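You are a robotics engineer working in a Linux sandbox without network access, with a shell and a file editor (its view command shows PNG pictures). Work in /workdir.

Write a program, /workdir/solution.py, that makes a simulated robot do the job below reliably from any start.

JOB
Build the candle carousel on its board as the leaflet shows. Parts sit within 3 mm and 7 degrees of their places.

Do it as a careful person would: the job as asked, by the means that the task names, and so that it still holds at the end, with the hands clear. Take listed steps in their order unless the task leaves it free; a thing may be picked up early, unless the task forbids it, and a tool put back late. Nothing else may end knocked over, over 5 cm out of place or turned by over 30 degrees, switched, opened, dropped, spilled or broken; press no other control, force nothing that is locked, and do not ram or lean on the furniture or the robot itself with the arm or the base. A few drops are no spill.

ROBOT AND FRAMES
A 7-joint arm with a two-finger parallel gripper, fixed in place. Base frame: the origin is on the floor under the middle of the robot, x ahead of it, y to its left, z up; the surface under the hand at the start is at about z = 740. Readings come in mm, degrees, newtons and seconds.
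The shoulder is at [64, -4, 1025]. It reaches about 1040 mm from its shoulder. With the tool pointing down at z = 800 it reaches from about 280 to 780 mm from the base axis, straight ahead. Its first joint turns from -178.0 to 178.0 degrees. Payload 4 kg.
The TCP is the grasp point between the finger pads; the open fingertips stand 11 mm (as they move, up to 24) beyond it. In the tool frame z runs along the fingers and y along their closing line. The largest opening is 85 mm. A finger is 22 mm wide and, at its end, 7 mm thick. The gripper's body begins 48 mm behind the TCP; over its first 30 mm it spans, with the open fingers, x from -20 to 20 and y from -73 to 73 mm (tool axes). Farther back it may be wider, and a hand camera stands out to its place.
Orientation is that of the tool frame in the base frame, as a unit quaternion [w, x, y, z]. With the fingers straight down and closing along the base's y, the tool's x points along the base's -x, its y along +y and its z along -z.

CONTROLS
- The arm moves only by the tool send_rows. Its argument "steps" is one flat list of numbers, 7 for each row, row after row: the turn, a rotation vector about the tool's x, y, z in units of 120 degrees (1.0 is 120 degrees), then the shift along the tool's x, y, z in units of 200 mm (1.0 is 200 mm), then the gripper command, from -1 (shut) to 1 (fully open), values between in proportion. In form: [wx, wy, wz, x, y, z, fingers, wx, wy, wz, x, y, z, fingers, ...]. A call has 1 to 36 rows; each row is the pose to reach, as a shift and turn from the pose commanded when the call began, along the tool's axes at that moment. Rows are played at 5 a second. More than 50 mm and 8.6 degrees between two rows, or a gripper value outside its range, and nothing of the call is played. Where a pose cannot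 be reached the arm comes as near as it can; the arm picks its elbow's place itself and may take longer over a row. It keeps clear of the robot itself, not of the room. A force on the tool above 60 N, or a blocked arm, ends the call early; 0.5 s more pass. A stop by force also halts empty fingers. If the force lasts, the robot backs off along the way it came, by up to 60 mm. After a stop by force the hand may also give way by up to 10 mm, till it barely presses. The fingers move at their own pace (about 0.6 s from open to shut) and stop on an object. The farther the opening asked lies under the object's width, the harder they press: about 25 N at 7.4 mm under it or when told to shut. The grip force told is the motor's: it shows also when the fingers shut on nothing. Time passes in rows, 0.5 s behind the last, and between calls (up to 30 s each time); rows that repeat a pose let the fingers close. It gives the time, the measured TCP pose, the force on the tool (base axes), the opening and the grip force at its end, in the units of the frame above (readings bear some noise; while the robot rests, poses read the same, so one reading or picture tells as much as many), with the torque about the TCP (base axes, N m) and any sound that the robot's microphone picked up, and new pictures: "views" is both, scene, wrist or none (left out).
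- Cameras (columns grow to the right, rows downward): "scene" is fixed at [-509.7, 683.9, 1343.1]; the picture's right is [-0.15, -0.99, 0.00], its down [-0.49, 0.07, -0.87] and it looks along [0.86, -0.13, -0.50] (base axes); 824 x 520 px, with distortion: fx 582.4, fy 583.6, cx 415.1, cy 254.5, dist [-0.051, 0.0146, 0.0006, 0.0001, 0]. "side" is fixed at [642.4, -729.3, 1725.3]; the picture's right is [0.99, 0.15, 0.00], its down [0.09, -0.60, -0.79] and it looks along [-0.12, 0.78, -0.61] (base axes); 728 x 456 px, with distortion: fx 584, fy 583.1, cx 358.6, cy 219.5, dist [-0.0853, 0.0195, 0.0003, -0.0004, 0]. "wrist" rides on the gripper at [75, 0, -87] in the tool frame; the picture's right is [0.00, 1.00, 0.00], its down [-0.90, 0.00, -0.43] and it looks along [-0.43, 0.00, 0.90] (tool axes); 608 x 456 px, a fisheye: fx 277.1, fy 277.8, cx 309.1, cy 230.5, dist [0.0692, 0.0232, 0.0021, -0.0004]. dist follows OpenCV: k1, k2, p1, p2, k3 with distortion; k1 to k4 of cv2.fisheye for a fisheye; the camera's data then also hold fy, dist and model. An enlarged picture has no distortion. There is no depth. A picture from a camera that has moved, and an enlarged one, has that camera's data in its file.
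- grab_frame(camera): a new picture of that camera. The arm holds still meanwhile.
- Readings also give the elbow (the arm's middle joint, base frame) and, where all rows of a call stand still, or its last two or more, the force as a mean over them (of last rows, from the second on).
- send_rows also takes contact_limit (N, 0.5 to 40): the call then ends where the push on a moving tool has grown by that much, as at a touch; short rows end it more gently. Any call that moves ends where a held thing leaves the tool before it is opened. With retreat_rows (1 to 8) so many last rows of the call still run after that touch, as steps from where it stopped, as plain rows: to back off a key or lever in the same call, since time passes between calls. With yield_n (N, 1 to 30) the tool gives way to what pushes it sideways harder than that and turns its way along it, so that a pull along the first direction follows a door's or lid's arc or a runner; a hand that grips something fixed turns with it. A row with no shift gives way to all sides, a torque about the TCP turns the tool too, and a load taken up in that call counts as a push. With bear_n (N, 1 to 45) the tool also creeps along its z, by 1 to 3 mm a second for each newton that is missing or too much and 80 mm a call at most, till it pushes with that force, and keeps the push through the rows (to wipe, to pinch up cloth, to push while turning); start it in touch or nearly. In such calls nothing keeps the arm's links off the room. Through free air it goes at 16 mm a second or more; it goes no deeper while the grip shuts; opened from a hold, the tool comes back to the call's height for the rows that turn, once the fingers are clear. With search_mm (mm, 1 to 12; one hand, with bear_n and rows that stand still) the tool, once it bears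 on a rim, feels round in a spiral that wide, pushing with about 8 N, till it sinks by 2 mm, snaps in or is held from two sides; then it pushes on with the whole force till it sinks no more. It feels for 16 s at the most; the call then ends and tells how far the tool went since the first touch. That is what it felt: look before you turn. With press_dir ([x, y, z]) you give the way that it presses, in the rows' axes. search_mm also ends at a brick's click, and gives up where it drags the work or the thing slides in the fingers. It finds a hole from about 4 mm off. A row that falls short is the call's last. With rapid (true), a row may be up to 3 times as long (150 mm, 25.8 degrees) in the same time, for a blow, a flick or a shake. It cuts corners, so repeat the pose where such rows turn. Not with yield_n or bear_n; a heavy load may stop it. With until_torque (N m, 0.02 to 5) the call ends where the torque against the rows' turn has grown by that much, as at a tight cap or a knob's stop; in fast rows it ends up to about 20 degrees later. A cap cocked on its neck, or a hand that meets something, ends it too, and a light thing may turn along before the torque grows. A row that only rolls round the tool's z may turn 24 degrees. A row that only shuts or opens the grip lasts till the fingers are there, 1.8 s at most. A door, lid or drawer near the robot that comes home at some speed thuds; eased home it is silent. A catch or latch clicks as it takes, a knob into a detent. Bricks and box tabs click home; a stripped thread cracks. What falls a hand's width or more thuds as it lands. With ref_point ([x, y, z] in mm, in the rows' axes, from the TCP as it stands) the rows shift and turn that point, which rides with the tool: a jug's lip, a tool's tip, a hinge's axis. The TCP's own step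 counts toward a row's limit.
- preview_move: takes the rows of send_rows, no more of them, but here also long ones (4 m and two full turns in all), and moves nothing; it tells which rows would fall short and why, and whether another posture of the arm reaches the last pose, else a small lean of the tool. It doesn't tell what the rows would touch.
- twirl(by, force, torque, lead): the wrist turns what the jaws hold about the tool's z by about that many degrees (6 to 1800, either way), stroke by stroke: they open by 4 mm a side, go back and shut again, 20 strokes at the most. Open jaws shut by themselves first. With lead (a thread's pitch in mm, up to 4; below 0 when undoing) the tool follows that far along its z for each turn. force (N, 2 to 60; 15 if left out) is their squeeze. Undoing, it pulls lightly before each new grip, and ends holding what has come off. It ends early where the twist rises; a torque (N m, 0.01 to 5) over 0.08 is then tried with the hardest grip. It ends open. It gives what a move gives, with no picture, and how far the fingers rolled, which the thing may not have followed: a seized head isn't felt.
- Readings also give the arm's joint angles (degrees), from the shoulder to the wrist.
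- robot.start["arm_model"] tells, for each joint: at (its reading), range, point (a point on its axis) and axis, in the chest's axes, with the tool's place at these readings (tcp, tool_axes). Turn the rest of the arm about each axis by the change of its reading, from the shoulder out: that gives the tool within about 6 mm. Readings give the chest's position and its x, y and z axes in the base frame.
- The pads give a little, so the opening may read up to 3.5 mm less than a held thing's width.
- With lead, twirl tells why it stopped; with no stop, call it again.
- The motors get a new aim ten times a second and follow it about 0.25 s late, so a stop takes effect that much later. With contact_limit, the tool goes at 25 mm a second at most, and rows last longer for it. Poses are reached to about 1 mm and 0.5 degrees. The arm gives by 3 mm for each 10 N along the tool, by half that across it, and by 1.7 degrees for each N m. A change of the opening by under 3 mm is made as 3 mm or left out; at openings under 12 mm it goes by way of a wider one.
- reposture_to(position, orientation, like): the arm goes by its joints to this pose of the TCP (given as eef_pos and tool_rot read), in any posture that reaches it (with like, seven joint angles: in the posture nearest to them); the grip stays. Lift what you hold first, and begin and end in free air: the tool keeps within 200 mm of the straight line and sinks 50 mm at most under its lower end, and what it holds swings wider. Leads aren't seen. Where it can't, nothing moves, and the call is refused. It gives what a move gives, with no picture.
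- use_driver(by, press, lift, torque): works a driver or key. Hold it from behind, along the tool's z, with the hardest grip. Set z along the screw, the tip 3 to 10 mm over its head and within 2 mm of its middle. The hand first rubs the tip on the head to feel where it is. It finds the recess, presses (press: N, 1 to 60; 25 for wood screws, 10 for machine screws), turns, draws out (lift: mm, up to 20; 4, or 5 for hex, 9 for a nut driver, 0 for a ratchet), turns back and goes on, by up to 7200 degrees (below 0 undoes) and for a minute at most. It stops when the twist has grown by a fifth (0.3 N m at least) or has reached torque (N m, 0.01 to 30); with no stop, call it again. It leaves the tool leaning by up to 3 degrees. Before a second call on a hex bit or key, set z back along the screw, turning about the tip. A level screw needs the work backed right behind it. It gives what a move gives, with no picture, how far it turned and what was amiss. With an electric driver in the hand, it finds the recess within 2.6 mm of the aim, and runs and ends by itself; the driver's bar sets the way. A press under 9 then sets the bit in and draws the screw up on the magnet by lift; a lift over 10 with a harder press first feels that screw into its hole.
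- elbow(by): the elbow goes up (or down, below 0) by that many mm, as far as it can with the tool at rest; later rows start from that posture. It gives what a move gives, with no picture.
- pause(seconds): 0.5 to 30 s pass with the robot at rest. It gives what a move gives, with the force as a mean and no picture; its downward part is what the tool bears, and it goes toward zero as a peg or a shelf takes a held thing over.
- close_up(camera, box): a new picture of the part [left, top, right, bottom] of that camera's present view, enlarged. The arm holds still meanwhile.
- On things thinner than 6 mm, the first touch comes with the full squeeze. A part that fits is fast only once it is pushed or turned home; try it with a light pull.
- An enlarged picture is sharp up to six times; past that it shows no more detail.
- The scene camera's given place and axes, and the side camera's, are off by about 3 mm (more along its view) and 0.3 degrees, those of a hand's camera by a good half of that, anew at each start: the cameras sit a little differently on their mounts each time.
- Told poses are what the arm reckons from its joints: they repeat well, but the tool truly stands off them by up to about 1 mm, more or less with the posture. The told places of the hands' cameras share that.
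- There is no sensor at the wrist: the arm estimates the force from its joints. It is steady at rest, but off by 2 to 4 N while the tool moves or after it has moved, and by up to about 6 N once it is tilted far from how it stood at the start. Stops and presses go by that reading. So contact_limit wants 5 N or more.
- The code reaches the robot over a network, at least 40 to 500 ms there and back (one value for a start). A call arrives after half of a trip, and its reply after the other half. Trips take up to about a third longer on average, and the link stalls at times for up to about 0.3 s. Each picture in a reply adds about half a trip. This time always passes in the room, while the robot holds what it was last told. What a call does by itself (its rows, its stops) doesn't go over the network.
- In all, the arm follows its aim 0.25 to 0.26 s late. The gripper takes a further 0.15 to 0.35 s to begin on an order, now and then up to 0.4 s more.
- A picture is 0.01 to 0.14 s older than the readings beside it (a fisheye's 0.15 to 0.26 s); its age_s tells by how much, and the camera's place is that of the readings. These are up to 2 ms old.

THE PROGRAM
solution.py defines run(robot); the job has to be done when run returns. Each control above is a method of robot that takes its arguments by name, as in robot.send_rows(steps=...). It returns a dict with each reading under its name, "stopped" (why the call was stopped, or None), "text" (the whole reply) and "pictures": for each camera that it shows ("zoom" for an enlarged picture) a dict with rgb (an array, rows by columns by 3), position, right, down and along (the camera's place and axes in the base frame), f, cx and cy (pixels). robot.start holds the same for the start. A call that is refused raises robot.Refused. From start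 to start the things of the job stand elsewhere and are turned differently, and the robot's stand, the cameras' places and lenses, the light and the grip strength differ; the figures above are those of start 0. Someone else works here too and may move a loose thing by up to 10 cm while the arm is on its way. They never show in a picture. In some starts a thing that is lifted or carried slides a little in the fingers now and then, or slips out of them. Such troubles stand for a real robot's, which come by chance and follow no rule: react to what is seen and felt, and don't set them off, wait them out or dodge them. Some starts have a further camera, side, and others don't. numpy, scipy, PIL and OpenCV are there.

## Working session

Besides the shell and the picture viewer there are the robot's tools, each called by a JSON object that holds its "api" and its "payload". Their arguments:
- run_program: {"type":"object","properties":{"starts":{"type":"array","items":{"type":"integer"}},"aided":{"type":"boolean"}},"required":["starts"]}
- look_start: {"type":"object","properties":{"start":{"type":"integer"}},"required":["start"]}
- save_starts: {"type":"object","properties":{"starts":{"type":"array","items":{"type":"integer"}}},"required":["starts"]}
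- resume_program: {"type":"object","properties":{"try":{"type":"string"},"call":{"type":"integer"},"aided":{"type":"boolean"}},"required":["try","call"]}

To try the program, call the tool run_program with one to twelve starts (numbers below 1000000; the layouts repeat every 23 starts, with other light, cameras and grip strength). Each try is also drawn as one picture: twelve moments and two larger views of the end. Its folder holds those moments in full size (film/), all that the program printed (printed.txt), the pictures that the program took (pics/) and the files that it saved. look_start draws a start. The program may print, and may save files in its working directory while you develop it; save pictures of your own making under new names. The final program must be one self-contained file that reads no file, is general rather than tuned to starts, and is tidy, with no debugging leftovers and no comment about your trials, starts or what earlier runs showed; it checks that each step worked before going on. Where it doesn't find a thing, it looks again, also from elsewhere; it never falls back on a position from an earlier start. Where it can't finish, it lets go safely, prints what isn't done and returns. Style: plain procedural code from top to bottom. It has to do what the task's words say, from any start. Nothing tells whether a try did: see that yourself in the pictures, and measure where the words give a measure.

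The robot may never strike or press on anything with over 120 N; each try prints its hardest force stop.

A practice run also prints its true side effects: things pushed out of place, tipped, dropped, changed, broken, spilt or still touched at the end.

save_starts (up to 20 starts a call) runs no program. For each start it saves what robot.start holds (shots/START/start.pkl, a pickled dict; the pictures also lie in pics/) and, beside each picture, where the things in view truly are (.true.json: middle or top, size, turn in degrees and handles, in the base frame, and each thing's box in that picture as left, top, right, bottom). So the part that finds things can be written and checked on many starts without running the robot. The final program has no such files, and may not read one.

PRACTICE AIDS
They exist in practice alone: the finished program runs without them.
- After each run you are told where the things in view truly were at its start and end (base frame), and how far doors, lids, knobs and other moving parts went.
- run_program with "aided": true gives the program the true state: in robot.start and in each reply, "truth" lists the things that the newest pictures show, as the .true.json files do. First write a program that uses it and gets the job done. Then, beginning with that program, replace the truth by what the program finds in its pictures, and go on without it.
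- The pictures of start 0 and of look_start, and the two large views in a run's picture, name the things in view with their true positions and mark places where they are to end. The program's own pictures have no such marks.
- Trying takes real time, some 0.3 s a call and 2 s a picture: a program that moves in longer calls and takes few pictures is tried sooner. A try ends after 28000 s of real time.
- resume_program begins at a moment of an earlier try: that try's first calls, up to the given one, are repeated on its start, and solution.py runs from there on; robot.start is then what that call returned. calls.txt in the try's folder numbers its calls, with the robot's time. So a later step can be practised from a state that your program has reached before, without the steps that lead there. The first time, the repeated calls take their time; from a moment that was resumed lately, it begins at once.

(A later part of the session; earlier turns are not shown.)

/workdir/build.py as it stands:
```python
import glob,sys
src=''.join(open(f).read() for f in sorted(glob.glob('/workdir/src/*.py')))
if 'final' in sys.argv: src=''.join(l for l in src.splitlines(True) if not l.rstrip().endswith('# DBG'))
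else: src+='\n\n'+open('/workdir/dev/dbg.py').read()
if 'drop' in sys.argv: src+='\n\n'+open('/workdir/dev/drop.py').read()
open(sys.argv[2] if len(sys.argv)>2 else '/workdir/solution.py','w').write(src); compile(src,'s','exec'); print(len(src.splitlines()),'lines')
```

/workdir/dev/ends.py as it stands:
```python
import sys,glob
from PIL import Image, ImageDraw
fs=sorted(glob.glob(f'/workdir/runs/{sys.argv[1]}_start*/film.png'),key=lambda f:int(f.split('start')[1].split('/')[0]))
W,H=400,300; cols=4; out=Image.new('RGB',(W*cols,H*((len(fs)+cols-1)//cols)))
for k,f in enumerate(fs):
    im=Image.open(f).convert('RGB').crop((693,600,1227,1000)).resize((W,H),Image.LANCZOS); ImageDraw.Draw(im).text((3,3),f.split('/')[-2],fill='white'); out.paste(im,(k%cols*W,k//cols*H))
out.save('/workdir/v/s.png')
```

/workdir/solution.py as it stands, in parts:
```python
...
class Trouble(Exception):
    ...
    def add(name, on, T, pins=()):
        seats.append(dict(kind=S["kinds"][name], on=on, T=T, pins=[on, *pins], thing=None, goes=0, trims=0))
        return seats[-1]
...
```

{"api": "run_program", "payload": {"starts": [122,123,124,125,126,127,128,129,130,131,132,133]}}

```text
start 122: the program ran to its end; ended at 1134 s after 551 calls; force stops 0; side effects: none; picture: runs/019_start122/film.png
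truly, at the start (base frame, mm): carousel tealight middle [147.0, 522.0, 761.0], turned -147.0 degrees; carousel tealight middle [217.0, 477.0, 761.0], turned 172.0 degrees; carousel tealight middle [342.0, 401.0, 761.0], turned 48.0 degrees; carousel tealight middle [268.0, 266.0, 756.0], turned -137.0 degrees; carousel post middle [658.0, 290.0, 832.0], turned -45.0 degrees; carousel post middle [704.0, 244.0, 832.0], turned -45.0 degrees; carousel turntable middle [642.0, 17.0, 776.0], turned 105.0 degrees; little tree middle [844.0, 273.0, 752.0], turned -61.0 degrees; little tree middle [800.0, 168.0, 789.0], turned 55.0 degrees; little tree middle [542.0, 207.0, 789.0], turned 47.0 degrees; carousel beam middle [534.0, 145.0, 757.0], turned 45.0 degrees; carousel spindle middle [589.0, 267.0, 769.0], turned -170.0 degrees; carousel hub middle [250.0, 392.0, 778.0], turned 146.0 degrees; carousel vane middle [264.0, 638.0, 768.0], turned 45.0 degrees; carousel vane middle [296.0, 606.0, 768.0], turned 45.0 degrees; carousel vane middle [329.0, 573.0, 768.0], turned 45.0 degrees
truly, at the end (base frame, mm): carousel tealight middle [456.0, 257.0, 773.0], turned -139.0 degrees; carousel tealight middle [386.0, 328.0, 773.0], turned 106.0 degrees; carousel tealight middle [527.0, 329.0, 773.0], turned 49.0 degrees; carousel tealight middle [456.0, 399.0, 773.0], turned -90.0 degrees; carousel post middle [503.0, 282.0, 828.0], turned -42.0 degrees; carousel post middle [410.0, 375.0, 828.0], turned 90.0 degrees; carousel turntable middle [456.0, 328.0, 782.0], turned -167.0 degrees; little tree middle [486.0, 319.0, 813.0], turned 86.0 degrees; little tree middle [434.0, 307.0, 813.0], turned -137.0 degrees; little tree middle [450.0, 359.0, 813.0], turned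 117.0 degrees; carousel beam middle [457.0, 329.0, 890.0], turned -45.0 degrees; carousel spindle middle [457.0, 329.0, 875.0], turned 61.0 degrees; carousel hub middle [456.0, 330.0, 962.0], turned 135.0 degrees; carousel vane middle [439.0, 263.0, 952.0], turned -105.0 degrees; carousel vane middle [474.0, 396.0, 951.0], turned 75.0 degrees; carousel vane middle [390.0, 312.0, 952.0], turned -165.0 degrees
At 179 s: the tealight has slipped out of the fingers.
At 224 s: the tealight has slipped out of the fingers.
The carousel is built.

start 123: the program ran to its end; ended at 980 s after 486 calls; force stops 0; side effects: none; picture: runs/019_start123/film.png
truly, at the start (base frame, mm): carousel tealight middle [153.0, 582.0, 761.0], turned 165.0 degrees; carousel tealight middle [69.0, 587.0, 761.0], turned 140.0 degrees; carousel tealight middle [114.0, 421.0, 756.0], turned -30.0 degrees; carousel tealight middle [214.0, 352.0, 761.0], turned -53.0 degrees; carousel post middle [587.0, 361.0, 832.0], turned -45.0 degrees; carousel post middle [633.0, 315.0, 832.0], turned -45.0 degrees; carousel turntable middle [589.0, 112.0, 776.0], turned 103.0 degrees; little tree middle [657.0, 389.0, 777.0], turned 71.0 degrees; little tree middle [515.0, 255.0, 789.0], turned -98.0 degrees; little tree middle [598.0, 294.0, 789.0], turned -31.0 degrees; carousel beam middle [393.0, 201.0, 757.0], turned -37.0 degrees; carousel spindle middle [738.0, 357.0, 757.0], turned 90.0 degrees; carousel hub middle [256.0, 470.0, 778.0], turned -133.0 degrees; carousel vane middle [-9.0, 539.0, 746.0], turned -76.0 degrees; carousel vane middle [225.0, 677.0, 768.0], turned 45.0 degrees; carousel vane middle [258.0, 644.0, 768.0], turned 45.0 degrees
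truly, at the end (base frame, mm): carousel tealight middle [314.0, 400.0, 773.0], turned 171.0 degrees; carousel tealight middle [385.0, 329.0, 773.0], turned 148.0 degrees; carousel tealight middle [386.0, 471.0, 773.0], turned 44.0 degrees; carousel tealight middle [456.0, 400.0, 773.0], turned -121.0 degrees; carousel post middle [432.0, 353.0, 828.0], turned -29.0 degrees; carousel post middle [338.0, 446.0, 828.0], turned -14.0 degrees; carousel turntable middle [385.0, 400.0, 782.0], turned -164.0 degrees; little tree middle [364.0, 378.0, 813.0], turned 84.0 degrees; little tree middle [415.0, 393.0, 813.0], turned -110.0 degrees; little tree middle [377.0, 430.0, 813.0], turned 137.0 degrees; carousel beam middle [385.0, 400.0, 890.0], turned 135.0 degrees; carousel spindle middle [385.0, 400.0, 875.0], turned 113.0 degrees; carousel hub middle [383.0, 401.0, 962.0], turned -105.0 degrees; carousel vane middle [365.0, 334.0, 952.0], turned -105.0 degrees; carousel vane middle [402.0, 467.0, 951.0], turned 75.0 degrees; carousel vane middle [317.0, 384.0, 951.0], turned -165.0 degrees
The carousel is built.

start 124: the program ran to its end; ended at 1027 s after 481 calls; force stops 0; side effects: none; picture: runs/019_start124/film.png
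truly, at the start (base frame, mm): carousel tealight middle [52.0, 555.0, 756.0], turned -15.0 degrees; carousel tealight middle [125.0, 530.0, 761.0], turned -156.0 degrees; carousel tealight middle [190.0, 487.0, 761.0], turned 164.0 degrees; carousel tealight middle [258.0, 392.0, 761.0], turned -58.0 degrees; carousel post middle [622.0, 396.0, 832.0], turned -45.0 degrees; carousel post middle [668.0, 350.0, 832.0], turned -45.0 degrees; carousel turntable middle [610.0, 91.0, 775.0], turned 119.0 degrees; little tree middle [525.0, 140.0, 789.0], turned 47.0 degrees; little tree middle [595.0, 250.0, 789.0], turned -92.0 degrees; little tree middle [740.0, 379.0, 777.0], turned -89.0 degrees; carousel beam middle [450.0, 252.0, 757.0], turned 24.0 degrees; carousel spindle middle [705.0, 220.0, 764.0], turned -51.0 degrees; carousel hub middle [272.0, 538.0, 778.0], turned -78.0 degrees; carousel vane middle [228.0, 744.0, 768.0], turned 45.0 degrees; carousel vane middle [261.0, 712.0, 768.0], turned 45.0 degrees; carousel vane middle [293.0, 679.0, 768.0], turned 45.0 degrees
truly, at the end (base frame, mm): carousel tealight middle [421.0, 364.0, 773.0], turned -118.0 degrees; carousel tealight middle [351.0, 435.0, 773.0], turned 126.0 degrees; carousel tealight middle [421.0, 507.0, 773.0], turned 177.0 degrees; carousel tealight middle [492.0, 435.0, 773.0], turned -30.0 degrees; carousel post middle [468.0, 389.0, 828.0], turned 171.0 degrees; carousel post middle [374.0, 482.0, 828.0], turned 147.0 degrees; carousel turntable middle [421.0, 435.0, 782.0], turned 76.0 degrees; little tree middle [413.0, 465.0, 813.0], turned 123.0 degrees; little tree middle [452.0, 428.0, 813.0], turned -101.0 degrees; little tree middle [400.0, 413.0, 813.0], turned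 -104.0 degrees; carousel beam middle [421.0, 435.0, 890.0], turned 135.0 degrees; carousel spindle middle [422.0, 435.0, 875.0], turned 116.0 degrees; carousel hub middle [422.0, 434.0, 962.0], turned -105.0 degrees; carousel vane middle [404.0, 368.0, 951.0], turned -105.0 degrees; carousel vane middle [440.0, 501.0, 952.0], turned 75.0 degrees; carousel vane middle [355.0, 417.0, 952.0], turned -165.0 degrees
The carousel is built.

start 125: the program ran to its end; ended at 1028 s after 511 calls; force stops 0; side effects: none; picture: runs/019_start125/film.png
truly, at the start (base frame, mm): carousel tealight middle [149.0, 384.0, 755.0], turned -141.0 degrees; carousel tealight middle [202.0, 559.0, 761.0], turned 100.0 degrees; carousel tealight middle [242.0, 335.0, 761.0], turned -87.0 degrees; carousel tealight middle [313.0, 267.0, 761.0], turned 9.0 degrees; carousel post middle [657.0, 290.0, 832.0], turned -45.0 degrees; carousel post middle [703.0, 244.0, 832.0], turned -45.0 degrees; carousel turntable middle [695.0, 44.0, 776.0], turned -146.0 degrees; little tree middle [721.0, 328.0, 777.0], turned -30.0 degrees; little tree middle [585.0, 36.0, 789.0], turned -26.0 degrees; little tree middle [608.0, 279.0, 789.0], turned -60.0 degrees; carousel beam middle [525.0, 120.0, 757.0], turned -172.0 degrees; carousel spindle middle [796.0, 197.0, 757.0], turned 174.0 degrees; carousel hub middle [293.0, 449.0, 778.0], turned -45.0 degrees; carousel vane middle [117.0, 460.0, 754.0], turned -137.0 degrees; carousel vane middle [296.0, 606.0, 768.0], turned 45.0 degrees; carousel vane middle [328.0, 574.0, 768.0], turned 45.0 degrees
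truly, at the end (base frame, mm): carousel tealight middle [385.0, 329.0, 773.0], turned 145.0 degrees; carousel tealight middle [456.0, 258.0, 773.0], turned 22.0 degrees; carousel tealight middle [456.0, 400.0, 773.0], turned -60.0 degrees; carousel tealight middle [527.0, 329.0, 773.0], turned -7.0 degrees; carousel post middle [503.0, 282.0, 828.0], turned -42.0 degrees; carousel post middle [409.0, 376.0, 828.0], turned 87.0 degrees; carousel turntable middle [456.0, 329.0, 782.0], turned -44.0 degrees; little tree middle [448.0, 359.0, 813.0], turned -49.0 degrees; little tree middle [434.0, 307.0, 813.0], turned 19.0 degrees; little tree middle [486.0, 321.0, 813.0], turned 161.0 degrees; carousel beam middle [456.0, 328.0, 890.0], turned 135.0 degrees; carousel spindle middle [456.0, 328.0, 875.0], turned -115.0 degrees; carousel hub middle [456.0, 327.0, 962.0], turned -46.0 degrees; carousel vane middle [438.0, 261.0, 951.0], turned -106.0 degrees; carousel vane middle [475.0, 394.0, 952.0], turned 74.0 degrees; carousel vane middle [390.0, 310.0, 952.0], turned -166.0 degrees
At 103 s: the tealight is not seen where it was.
At 110 s: the tealight is not where it was seen.
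At 576 s: the spindle sits badly in the fingers.
The carousel is built.

start 126: the program ran to its end; ended at 1225 s after 527 calls; force stops 0; side effects: none; picture: runs/019_start126/film.png
truly, at the start (base frame, mm): carousel tealight middle [65.0, 601.0, 761.0], turned 123.0 degrees; carousel tealight middle [138.0, 537.0, 761.0], turned 157.0 degrees; carousel tealight middle [281.0, 352.0, 761.0], turned -49.0 degrees; carousel tealight middle [199.0, 470.0, 761.0], turned -156.0 degrees; carousel post middle [622.0, 396.0, 832.0], turned -45.0 degrees; carousel post middle [668.0, 350.0, 832.0], turned -45.0 degrees; carousel turntable middle [549.0, 105.0, 776.0], turned 23.0 degrees; little tree middle [678.0, 299.0, 789.0], turned 139.0 degrees; little tree middle [721.0, 487.0, 751.0], turned 166.0 degrees; little tree middle [740.0, 375.0, 777.0], turned -73.0 degrees; carousel beam middle [465.0, 256.0, 757.0], turned -150.0 degrees; carousel spindle middle [604.0, 223.0, 764.0], turned -151.0 degrees; carousel hub middle [258.0, 555.0, 778.0], turned -45.0 degrees; carousel vane middle [254.0, 773.0, 762.0], turned 83.0 degrees; carousel vane middle [143.0, 663.0, 755.0], turned 146.0 degrees; carousel vane middle [293.0, 680.0, 768.0], turned 45.0 degrees
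truly, at the end (base frame, mm): carousel tealight middle [421.0, 365.0, 773.0], turned 52.0 degrees; carousel tealight middle [350.0, 436.0, 773.0], turned 167.0 degrees; carousel tealight middle [492.0, 436.0, 773.0], turned -112.0 degrees; carousel tealight middle [421.0, 506.0, 773.0], turned -146.0 degrees; carousel post middle [468.0, 389.0, 828.0], turned 25.0 degrees; carousel post middle [374.0, 482.0, 828.0], turned -87.0 degrees; carousel turntable middle [421.0, 435.0, 782.0], turned 74.0 degrees; little tree middle [413.0, 465.0, 813.0], turned -158.0 degrees; little tree middle [451.0, 427.0, 813.0], turned -31.0 degrees; little tree middle [399.0, 413.0, 813.0], turned -162.0 degrees; carousel beam middle [421.0, 435.0, 890.0], turned -45.0 degrees; carousel spindle middle [421.0, 435.0, 875.0], turned 101.0 degrees; carousel hub middle [421.0, 434.0, 962.0], turned -46.0 degrees; carousel vane middle [402.0, 368.0, 951.0], turned -106.0 degrees; carousel vane middle [440.0, 500.0, 952.0], turned 74.0 degrees; carousel vane middle [354.0, 417.0, 951.0], turned -166.0 degrees
The carousel is built.

start 127: the program ran to its end; ended at 1321 s after 593 calls; force stops 0; side effects: none; picture: runs/019_start127/film.png
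truly, at the start (base frame, mm): carousel tealight middle [150.0, 472.0, 761.0], turned -69.0 degrees; carousel tealight middle [203.0, 504.0, 761.0], turned 39.0 degrees; carousel tealight middle [187.0, 340.0, 761.0], turned -41.0 degrees; carousel tealight middle [220.0, 248.0, 757.0], turned -44.0 degrees; carousel post middle [622.0, 255.0, 832.0], turned -45.0 degrees; carousel post middle [668.0, 209.0, 832.0], turned -45.0 degrees; carousel turntable middle [624.0, -4.0, 776.0], turned 85.0 degrees; little tree middle [800.0, 170.0, 777.0], turned 72.0 degrees; little tree middle [737.0, 133.0, 789.0], turned -148.0 degrees; little tree middle [677.0, 311.0, 777.0], turned -175.0 degrees; carousel beam middle [461.0, 54.0, 757.0], turned -84.0 degrees; carousel spindle middle [726.0, 282.0, 752.0], turned 21.0 degrees; carousel hub middle [243.0, 440.0, 778.0], turned 24.0 degrees; carousel vane middle [276.0, 654.0, 753.0], turned 65.0 degrees; carousel vane middle [78.0, 390.0, 750.0], turned -46.0 degrees; carousel vane middle [293.0, 538.0, 768.0], turned 45.0 degrees
truly, at the end (base frame, mm): carousel tealight middle [420.0, 223.0, 773.0], turned -115.0 degrees; carousel tealight middle [350.0, 294.0, 773.0], turned -28.0 degrees; carousel tealight middle [421.0, 365.0, 773.0], turned -107.0 degrees; carousel tealight middle [491.0, 292.0, 773.0], turned -31.0 degrees; carousel post middle [467.0, 247.0, 828.0], turned -41.0 degrees; carousel post middle [374.0, 340.0, 828.0], turned -19.0 degrees; carousel turntable middle [421.0, 293.0, 782.0], turned 76.0 degrees; little tree middle [399.0, 271.0, 813.0], turned -108.0 degrees; little tree middle [413.0, 323.0, 813.0], turned -61.0 degrees; little tree middle [451.0, 286.0, 813.0], turned 165.0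 degrees; carousel beam middle [421.0, 293.0, 890.0], turned 135.0 degrees; carousel spindle middle [421.0, 293.0, 875.0], turned 52.0 degrees; carousel hub middle [421.0, 293.0, 962.0], turned 14.0 degrees; carousel vane middle [402.0, 227.0, 952.0], turned -106.0 degrees; carousel vane middle [440.0, 360.0, 952.0], turned 74.0 degrees; carousel vane middle [354.0, 277.0, 952.0], turned -166.0 degrees
At 255 s: the tealight has slipped out of the fingers.
At 604 s: the beam has slipped out of the fingers.
At 1059 s: the vane has slipped out of the fingers.
The carousel is built.

start 128: the program ran to its end; ended at 1031 s after 490 calls; force stops 0; side effects: none; picture: runs/019_start128/film.png
truly, at the start (base frame, mm): carousel tealight middle [97.0, 594.0, 761.0], turned -168.0 degrees; carousel tealight middle [62.0, 467.0, 755.0], turned -98.0 degrees; carousel tealight middle [199.0, 427.0, 761.0], turned -35.0 degrees; carousel tealight middle [111.0, 425.0, 756.0], turned 113.0 degrees; carousel post middle [587.0, 361.0, 832.0], turned -45.0 degrees; carousel post middle [633.0, 315.0, 832.0], turned -45.0 degrees; carousel turntable middle [570.0, 32.0, 763.0], turned 163.0 degrees; little tree middle [663.0, 173.0, 789.0], turned 106.0 degrees; little tree middle [444.0, 96.0, 777.0], turned 12.0 degrees; little tree middle [506.0, 327.0, 789.0], turned 150.0 degrees; carousel beam middle [463.0, 216.0, 757.0], turned 45.0 degrees; carousel spindle middle [696.0, 319.0, 759.0], turned -153.0 degrees; carousel hub middle [223.0, 520.0, 778.0], turned -45.0 degrees; carousel vane middle [193.0, 709.0, 768.0], turned 45.0 degrees; carousel vane middle [225.0, 677.0, 768.0], turned 45.0 degrees; carousel vane middle [258.0, 644.0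, 768.0], turned 45.0 degrees
truly, at the end (base frame, mm): carousel tealight middle [385.0, 330.0, 773.0], turned 101.0 degrees; carousel tealight middle [315.0, 400.0, 773.0], turned -87.0 degrees; carousel tealight middle [455.0, 400.0, 773.0], turned -22.0 degrees; carousel tealight middle [386.0, 470.0, 773.0], turned 51.0 degrees; carousel post middle [432.0, 353.0, 828.0], turned -34.0 degrees; carousel post middle [338.0, 447.0, 828.0], turned -20.0 degrees; carousel turntable middle [385.0, 400.0, 782.0], turned -164.0 degrees; little tree middle [364.0, 377.0, 813.0], turned 129.0 degrees; little tree middle [377.0, 429.0, 813.0], turned 88.0 degrees; little tree middle [415.0, 392.0, 813.0], turned 98.0 degrees; carousel beam middle [385.0, 400.0, 890.0], turned 135.0 degrees; carousel spindle middle [386.0, 401.0, 875.0], turned -140.0 degrees; carousel hub middle [386.0, 402.0, 962.0], turned -45.0 degrees; carousel vane middle [368.0, 335.0, 952.0], turned -105.0 degrees; carousel vane middle [404.0, 468.0, 951.0], turned 75.0 degrees; carousel vane middle [319.0, 384.0, 952.0], turned -165.0 degrees
The carousel is built.

start 129: the program ran to its end; ended at 1263 s after 559 calls; force stops 0; side effects: none; picture: runs/019_start129/film.png
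truly, at the start (base frame, mm): carousel tealight middle [327.0, 365.0, 756.0], turned 63.0 degrees; carousel tealight middle [344.0, 429.0, 761.0], turned -67.0 degrees; carousel tealight middle [380.0, 274.0, 761.0], turned -87.0 degrees; carousel tealight middle [357.0, 194.0, 761.0], turned 95.0 degrees; carousel post middle [620.0, -110.0, 832.0], turned -90.0 degrees; carousel post middle [620.0, -175.0, 832.0], turned -90.0 degrees; carousel turntable middle [371.0, -244.0, 776.0], turned -145.0 degrees; little tree middle [555.0, -86.0, 789.0], turned 57.0 degrees; little tree middle [510.0, -304.0, 789.0], turned -174.0 degrees; little tree middle [738.0, -258.0, 751.0], turned 86.0 degrees; carousel beam middle [430.0, -125.0, 757.0], turned 0.0 degrees; carousel spindle middle [570.0, -250.0, 764.0], turned 1.0 degrees; carousel hub middle [479.0, 213.0, 778.0], turned -30.0 degrees; carousel vane middle [588.0, 415.0, 768.0], turned 0.0 degrees; carousel vane middle [588.0, 369.0, 768.0], turned 0.0 degrees; carousel vane middle [466.0, 384.0, 763.0], turned -62.0 degrees
truly, at the end (base frame, mm): carousel tealight middle [455.0, 110.0, 773.0], turned -30.0 degrees; carousel tealight middle [455.0, 10.0, 773.0], turned -77.0 degrees; carousel tealight middle [556.0, 110.0, 773.0], turned -88.0 degrees; carousel tealight middle [555.0, 11.0, 773.0], turned 105.0 degrees; carousel post middle [505.0, -6.0, 828.0], turned -75.0 degrees; carousel post middle [505.0, 126.0, 828.0], turned -53.0 degrees; carousel turntable middle [505.0, 60.0, 782.0], turned -90.0 degrees; little tree middle [521.0, 87.0, 813.0], turned 89.0 degrees; little tree middle [474.0, 60.0, 813.0], turned -134.0 degrees; little tree middle [521.0, 34.0, 813.0], turned -178.0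 degrees; carousel beam middle [506.0, 60.0, 890.0], turned 90.0 degrees; carousel spindle middle [505.0, 60.0, 875.0], turned 36.0 degrees; carousel hub middle [505.0, 59.0, 962.0], turned -90.0 degrees; carousel vane middle [446.0, 25.0, 951.0], turned -150.0 degrees; carousel vane middle [445.0, 94.0, 952.0], turned 150.0 degrees; carousel vane middle [565.0, 94.0, 952.0], turned 30.0 degrees
The carousel is built.

start 130: the program ran to its end; ended at 1073 s after 535 calls; force stops 0; side effects: none; picture: runs/019_start130/film.png
truly, at the start (base frame, mm): carousel tealight middle [72.0, 528.0, 761.0], turned -105.0 degrees; carousel tealight middle [221.0, 310.0, 755.0], turned 31.0 degrees; carousel tealight middle [160.0, 377.0, 756.0], turned 111.0 degrees; carousel tealight middle [215.0, 422.0, 761.0], turned -45.0 degrees; carousel post middle [587.0, 361.0, 832.0], turned -45.0 degrees; carousel post middle [633.0, 315.0, 832.0], turned -45.0 degrees; carousel turntable middle [585.0, 88.0, 776.0], turned 155.0 degrees; little tree middle [507.0, 161.0, 789.0], turned -55.0 degrees; little tree middle [807.0, 306.0, 751.0], turned 123.0 degrees; little tree middle [629.0, 242.0, 789.0], turned 129.0 degrees; carousel beam middle [452.0, 203.0, 757.0], turned 36.0 degrees; carousel spindle middle [669.0, 372.0, 757.0], turned -103.0 degrees; carousel hub middle [223.0, 520.0, 778.0], turned -45.0 degrees; carousel vane middle [193.0, 709.0, 768.0], turned 45.0 degrees; carousel vane middle [225.0, 677.0, 768.0], turned 45.0 degrees; carousel vane middle [124.0, 621.0, 757.0], turned 115.0 degrees
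truly, at the end (base frame, mm): carousel tealight middle [385.0, 328.0, 773.0], turned -101.0 degrees; carousel tealight middle [385.0, 470.0, 773.0], turned 2.0 degrees; carousel tealight middle [314.0, 400.0, 773.0], turned 32.0 degrees; carousel tealight middle [457.0, 400.0, 773.0], turned -108.0 degrees; carousel post middle [432.0, 353.0, 828.0], turned -33.0 degrees; carousel post middle [339.0, 446.0, 828.0], turned -19.0 degrees; carousel turntable middle [386.0, 400.0, 782.0], turned -167.0 degrees; little tree middle [379.0, 430.0, 813.0], turned -3.0 degrees; little tree middle [415.0, 391.0, 813.0], turned -105.0 degrees; little tree middle [363.0, 379.0, 813.0], turned 153.0 degrees; carousel beam middle [386.0, 400.0, 890.0], turned 135.0 degrees; carousel spindle middle [386.0, 400.0, 875.0], turned -72.0 degrees; carousel hub middle [386.0, 401.0, 962.0], turned -46.0 degrees; carousel vane middle [367.0, 335.0, 952.0], turned -106.0 degrees; carousel vane middle [319.0, 385.0, 952.0], turned -166.0 degrees; carousel vane middle [405.0, 467.0, 951.0], turned 74.0 degrees
The carousel is built.

start 131: the program ran to its end; ended at 1228 s after 546 calls; force stops 0; side effects: none; picture: runs/019_start131/film.png
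truly, at the start (base frame, mm): carousel tealight middle [315.0, 288.0, 761.0], turned 10.0 degrees; carousel tealight middle [295.0, 374.0, 761.0], turned -18.0 degrees; carousel tealight middle [314.0, 47.0, 761.0], turned -169.0 degrees; carousel tealight middle [291.0, 170.0, 761.0], turned -16.0 degrees; carousel post middle [570.0, -160.0, 832.0], turned -90.0 degrees; carousel post middle [570.0, -225.0, 832.0], turned -90.0 degrees; carousel turntable middle [315.0, -357.0, 775.0], turned -163.0 degrees; little tree middle [699.0, -162.0, 752.0], turned -84.0 degrees; little tree middle [315.0, -257.0, 789.0], turned 61.0 degrees; little tree middle [616.0, -137.0, 789.0], turned 44.0 degrees; carousel beam middle [380.0, -175.0, 757.0], turned 0.0 degrees; carousel spindle middle [449.0, -350.0, 757.0], turned 23.0 degrees; carousel hub middle [425.0, 210.0, 778.0], turned -90.0 degrees; carousel vane middle [538.0, 365.0, 768.0], turned 0.0 degrees; carousel vane middle [538.0, 319.0, 768.0], turned 0.0 degrees; carousel vane middle [415.0, 381.0, 753.0], turned 90.0 degrees
truly, at the end (base frame, mm): carousel tealight middle [405.0, 60.0, 773.0], turned -79.0 degrees; carousel tealight middle [405.0, -41.0, 773.0], turned -34.0 degrees; carousel tealight middle [505.0, -40.0, 773.0], turned -171.0 degrees; carousel tealight middle [505.0, 59.0, 773.0], turned -73.0 degrees; carousel post middle [455.0, -56.0, 828.0], turned -93.0 degrees; carousel post middle [455.0, 76.0, 828.0], turned -49.0 degrees; carousel turntable middle [455.0, 10.0, 782.0], turned -91.0 degrees; little tree middle [471.0, -17.0, 813.0], turned -16.0 degrees; little tree middle [424.0, 10.0, 813.0], turned 104.0 degrees; little tree middle [471.0, 37.0, 813.0], turned 94.0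 degrees; carousel beam middle [455.0, 10.0, 890.0], turned 90.0 degrees; carousel spindle middle [455.0, 11.0, 875.0], turned 42.0 degrees; carousel hub middle [455.0, 11.0, 962.0], turned -91.0 degrees; carousel vane middle [515.0, 45.0, 952.0], turned 29.0 degrees; carousel vane middle [396.0, 47.0, 951.0], turned 149.0 degrees; carousel vane middle [395.0, -22.0, 952.0], turned -151.0 degrees
At 628 s: the fingers missed the beam.
At 635 s: the beam is not where it was seen.
The carousel is built.

start 132: the program ran to its end; ended at 1156 s after 550 calls; force stops 0; side effects: none; picture: runs/019_start132/film.png
truly, at the start (base frame, mm): carousel tealight middle [28.0, 588.0, 761.0], turned 1.0 degrees; carousel tealight middle [131.0, 578.0, 761.0], turned 162.0 degrees; carousel tealight middle [196.0, 548.0, 761.0], turned -100.0 degrees; carousel tealight middle [162.0, 407.0, 761.0], turned -51.0 degrees; carousel post middle [551.0, 396.0, 832.0], turned -45.0 degrees; carousel post middle [597.0, 350.0, 832.0], turned -45.0 degrees; carousel turntable middle [562.0, 206.0, 776.0], turned 151.0 degrees; little tree middle [457.0, 103.0, 789.0], turned 5.0 degrees; little tree middle [721.0, 407.0, 752.0], turned -55.0 degrees; little tree middle [383.0, 201.0, 789.0], turned 35.0 degrees; carousel beam middle [365.0, 256.0, 757.0], turned 37.0 degrees; carousel spindle middle [471.0, 244.0, 769.0], turned -38.0 degrees; carousel hub middle [226.0, 305.0, 774.0], turned -37.0 degrees; carousel vane middle [157.0, 745.0, 768.0], turned 45.0 degrees; carousel vane middle [190.0, 712.0, 768.0], turned 45.0 degrees; carousel vane middle [222.0, 680.0, 768.0], turned 45.0 degrees
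truly, at the end (base frame, mm): carousel tealight middle [350.0, 365.0, 773.0], turned -4.0 degrees; carousel tealight middle [279.0, 435.0, 773.0], turned 176.0 degrees; carousel tealight middle [350.0, 506.0, 773.0], turned -81.0 degrees; carousel tealight middle [420.0, 435.0, 773.0], turned -57.0 degrees; carousel post middle [397.0, 388.0, 828.0], turned -37.0 degrees; carousel post middle [303.0, 482.0, 828.0], turned -17.0 degrees; carousel turntable middle [350.0, 435.0, 782.0], turned -166.0 degrees; little tree middle [328.0, 414.0, 813.0], turned 45.0 degrees; little tree middle [380.0, 427.0, 813.0], turned 19.0 degrees; little tree middle [342.0, 465.0, 813.0], turned 94.0 degrees; carousel beam middle [350.0, 435.0, 890.0], turned 135.0 degrees; carousel spindle middle [351.0, 435.0, 875.0], turned -138.0 degrees; carousel hub middle [351.0, 436.0, 962.0], turned -105.0 degrees; carousel vane middle [333.0, 369.0, 952.0], turned -105.0 degrees; carousel vane middle [368.0, 502.0, 951.0], turned 75.0 degrees; carousel vane middle [284.0, 418.0, 952.0], turned -165.0 degrees
At 224 s: the tealight has slipped out of the fingers.
The carousel is built.

start 133: the program ran to its end; ended at 1214 s after 556 calls; force stops 0; side effects: none; picture: runs/019_start133/film.png
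truly, at the start (base frame, mm): carousel tealight middle [6.0, 599.0, 761.0], turned 15.0 degrees; carousel tealight middle [73.0, 494.0, 761.0], turned -22.0 degrees; carousel tealight middle [80.0, 405.0, 761.0], turned 127.0 degrees; carousel tealight middle [185.0, 344.0, 761.0], turned 129.0 degrees; carousel post middle [516.0, 361.0, 832.0], turned -45.0 degrees; carousel post middle [562.0, 315.0, 832.0], turned -45.0 degrees; carousel turntable middle [531.0, 98.0, 776.0], turned 152.0 degrees; little tree middle [715.0, 330.0, 751.0], turned 112.0 degrees; little tree middle [471.0, 206.0, 789.0], turned 73.0 degrees; little tree middle [484.0, 339.0, 789.0], turned 50.0 degrees; carousel beam middle [358.0, 161.0, 757.0], turned -52.0 degrees; carousel spindle middle [643.0, 366.0, 752.0], turned 69.0 degrees; carousel hub middle [166.0, 460.0, 778.0], turned 58.0 degrees; carousel vane middle [122.0, 709.0, 768.0], turned 45.0 degrees; carousel vane middle [155.0, 677.0, 768.0], turned 45.0 degrees; carousel vane middle [187.0, 644.0, 768.0], turned 45.0 degrees
truly, at the end (base frame, mm): carousel tealight middle [314.0, 329.0, 773.0], turned 8.0 degrees; carousel tealight middle [243.0, 400.0, 773.0], turned -103.0 degrees; carousel tealight middle [314.0, 471.0, 773.0], turned 140.0 degrees; carousel tealight middle [384.0, 400.0, 773.0], turned 156.0 degrees; carousel post middle [361.0, 353.0, 828.0], turned -38.0 degrees; carousel post middle [267.0, 447.0, 828.0], turned -16.0 degrees; carousel turntable middle [314.0, 400.0, 782.0], turned -165.0 degrees; little tree middle [292.0, 378.0, 813.0], turned 170.0 degrees; little tree middle [306.0, 430.0, 813.0], turned 143.0 degrees; little tree middle [344.0, 392.0, 813.0], turned 73.0 degrees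; carousel beam middle [313.0, 400.0, 891.0], turned 135.0 degrees; carousel spindle middle [313.0, 400.0, 875.0], turned -171.0 degrees; carousel hub middle [312.0, 399.0, 962.0], turned 16.0 degrees; carousel vane middle [296.0, 332.0, 951.0], turned -104.0 degrees; carousel vane middle [329.0, 466.0, 952.0], turned 76.0 degrees; carousel vane middle [246.0, 380.0, 951.0], turned -164.0 degrees
At 199 s: the fingers missed the tealight.
At 205 s: the tealight is not where it was seen.
The carousel is built.
```

```bash
cd /workdir && grep -a LEAN runs/019_start*/log.txt | cut -c1-200; python dev/ends.py 019
```

```text
runs/019_start122/log.txt:LEAN [ 0.09 -1.74 -0.  ] 0.14 from [ -0.34  -0.34 421.92]
runs/019_start123/log.txt:LEAN [ 1.55 -0.73 -0.  ] 0.34 from [ -1.66   0.89 419.24]
runs/019_start124/log.txt:LEAN [-0.59  0.84 -0.  ] 0.17 from [  1.47   0.84 417.51]
runs/019_start125/log.txt:LEAN [-0.14  1.61 -0.  ] 0.74 from [  3.29  -0.83 420.22]
runs/019_start126/log.txt:LEAN [-0.35  1.18 -0.  ] 0.83 from [ -0.16  -1.26 421.22]
runs/019_start127/log.txt:LEAN [-0.01  0.03 -0.  ] 0.77 from [ -1.04  -2.99 424.5 ]
runs/019_start128/log.txt:LEAN [-0.8  -2.44 -0.  ] 0.54 from [ -2.76   1.91 422.19]
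runs/019_start128/log.txt:LEAN [-0.81 -2.45 -0.  ] 0.54 from [ -4.17   1.63 421.79]
runs/019_start128/log.txt:LEAN [-0.73 -1.54 -0.  ] 0.08 from [ -0.92   2.08 421.09]
runs/019_start129/log.txt:LEAN [-0.04  1.65  0.  ] -0.01 from [ -0.14  -0.79 416.96]
runs/019_start130/log.txt:LEAN [-0.25 -1.2  -0.  ] 1.2 from [ -1.86   3.11 419.27]
runs/019_start131/log.txt:LEAN [ 0.34 -1.11 -0.  ] 0.78 from [ -2.69   0.47 419.74]
runs/019_start132/log.txt:LEAN [-1.03 -0.48 -0.  ] -0.15 from [ -0.75   1.36 423.11]
runs/019_start133/log.txt:LEAN [ 0.93  1.15 -0.  ] -0.67 from [ -1.29  -1.1  421.65]
```

View /workdir/v/s.png

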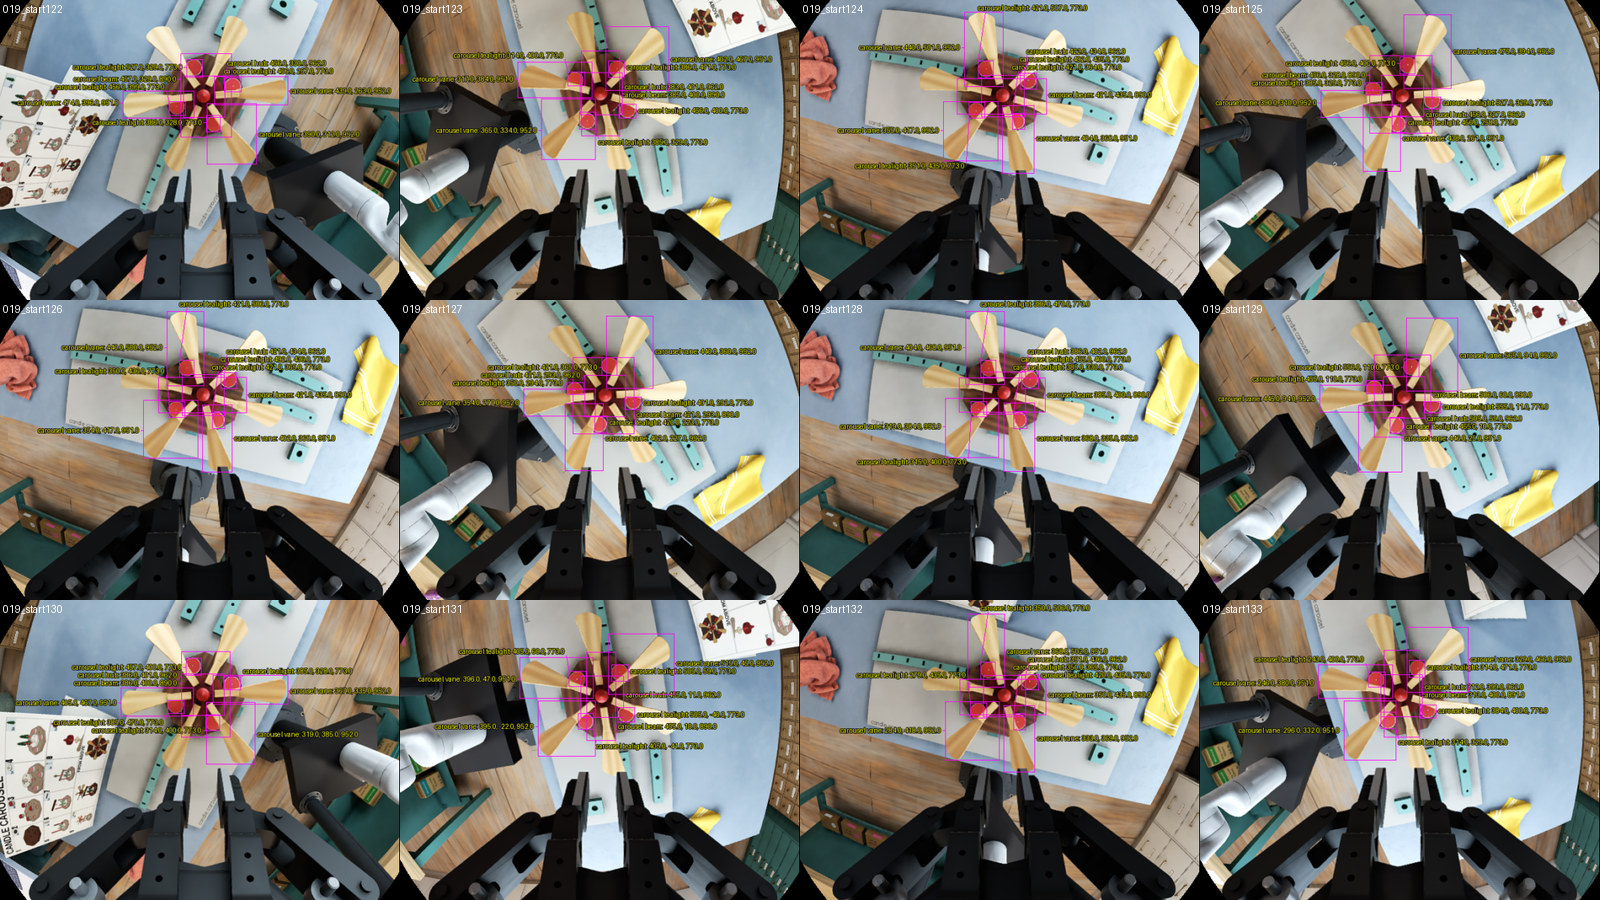

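```bash
cd /workdir; python build.py final && wc solution.py && grep -n "DBG\|log(\|keep(\|pickle\|open(" solution.py | head; python -m pyflakes solution.py 2>&1 | head; sed -n 1,60p solution.py
```

```text
2273 lines
  2273  14939 112542 solution.py
596:        light = np.log(view["levels"][0].max(2) + 20.0)
python3.13: No module named pyflakes
"""Builds the candle carousel: finds each part by fitting its shape to the hand camera's pictures,
plans a clear grip, measures the part in the fingers, sets it in by feel and checks the result."""
import itertools

import cv2
import numpy as np
from scipy import ndimage
from scipy.spatial import ConvexHull, cKDTree
from scipy.spatial.transform import Rotation

cv2.setNumThreads(1)
UP = np.array([0.0, 0.0, 1.0])


# ---------------------------------------------------------------- poses (4 x 4, mm and degrees)

def unit(v):
    v = np.asarray(v, float)
    return v / (np.linalg.norm(v, axis=-1, keepdims=True) + 1e-12)


def pose(R=np.eye(3), p=(0, 0, 0)):
    T = np.eye(4)
    T[:3, :3], T[:3, 3] = R, p
    return T


def shift(x, y, z):
    return pose(p=(x, y, z))


def spin(vector):
    """Rotation matrix of a rotation vector in radians."""
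    return cv2.Rodrigues(np.asarray(vector, float).reshape(3, 1))[0]


def turn(axis, degrees):
    return pose(spin(np.eye(3)["xyz".index(axis)] * np.radians(degrees)))


def rotvec(R):
    return Rotation.from_matrix(R).as_rotvec()


def inverse(T):
    return pose(T[:3, :3].T, -T[:3, :3].T @ T[:3, 3])


def apply(T, points):
    return np.asarray(points, float) @ T[:3, :3].T + T[:3, 3]


def moved(T, by):
    T = T.copy()
    T[..., :3, 3] += by
    return T


def angle(a, b):
    return np.degrees(np.arccos(np.clip(unit(a) @ unit(b), -1, 1)))
```

```bash
cd /workdir && cat > dev/unused.py <<'E'
import ast,sys,collections
src=open(sys.argv[1]).read(); t=ast.parse(src)
loads=collections.Counter(n.id for n in ast.walk(t) if isinstance(n,ast.Name) and isinstance(n.ctx,ast.Load))
import builtins
top=set()
for n in t.body:
    if isinstance(n,(ast.FunctionDef,ast.ClassDef)):
        if n.name in top: print("dup",n.name)
        top.add(n.name)
        if not loads[n.name]: print("unused def",n.name)
    elif isinstance(n,ast.Assign):
        for x in ast.walk(n):
            if isinstance(x,ast.Name) and isinstance(x.ctx,ast.Store):
                top.add(x.id)
                if not loads[x.id]: print("unused const",x.id)
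    elif isinstance(n,(ast.Import,ast.ImportFrom)):
        for a in n.names:
            top.add(a.asname or a.name)
            if not loads[a.asname or a.name]: print("unused import",a.name)
    elif isinstance(n,ast.For):
        for x in ast.walk(n):
            if isinstance(x,ast.Name) and isinstance(x.ctx,ast.Store): top.add(x.id)
for f in t.body:
    if isinstance(f,ast.FunctionDef):
        st={n.id for n in ast.walk(f) if isinstance(n,ast.Name) and isinstance(n.ctx,ast.Store)}
        ld={n.id for n in ast.walk(f) if isinstance(n,ast.Name) and isinstance(n.ctx,ast.Load)}
        args={a.arg for n in ast.walk(f) if isinstance(n,(ast.FunctionDef,ast.Lambda)) for a in n.args.args+n.args.kwonlyargs+([n.args.vararg] if n.args.vararg else [])+([n.args.kwarg] if n.args.kwarg else [])}
        inner={n.name for n in ast.walk(f) if isinstance(n,ast.FunctionDef)}|{n.name for n in ast.walk(f) if isinstance(n,ast.ExceptHandler) and n.name}
        u=(st|args)-ld-{"_"}
        if u: print("unused local",f.name,u)
        und=ld-st-args-inner-top-set(dir(builtins))
        if und: print("undefined",f.name,und)
E
python dev/unused.py solution.py; echo ---; grep -n "#" solution.py | cut -c1-170; echo ---; grep -n "print(" solution.py; grep -n -i "truth\|trial\|start [0-9]\|run [0-9]" solution.py; awk 'length>125' solution.py | wc -l
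```

```text
unused local either_side {'kind'}
unused local sight_base {'points'}
unused local inspect {'share'}
---
15:# ---------------------------------------------------------------- poses (4 x 4, mm and degrees)
90:# ---------------------------------------------------------------- shapes made of convex solids
231:# ---------------------------------------------------------------- the kit and the hand
234:PAINTS = np.array([  # hue from, to, fading over; its drift with saturation; least saturation; least chroma
364:# ---------------------------------------------------------------- pictures
474:# ---------------------------------------------------------------- fitting a shape to pictures
605:# ---------------------------------------------------------------- searching pictures for parts
815:# ---------------------------------------------------------------- the arm
948:# ---------------------------------------------------------------- room for the hand
950:BACK = 45.0  # how far behind a grip the hand stands before and after it
1095:# ---------------------------------------------------------------- choosing grips
1300:# ---------------------------------------------------------------- going from place to place
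1385:# ---------------------------------------------------------------- looking
1698:# ---------------------------------------------------------------- the seats
1845:# ---------------------------------------------------------------- taking and setting down
1847:HOME = 2.0  # a part that stands no higher than this over its place is in
---
1536:            print("No view of one part of the table:", trouble)
2236:            print(f"At {S['reading']['time']:.0f} s: {trouble}.")
2271:        print(f"Stopped: {trouble}.")
2273:    print("Not done: " + ", ".join(missing) if missing else "The carousel is built.")
8
```

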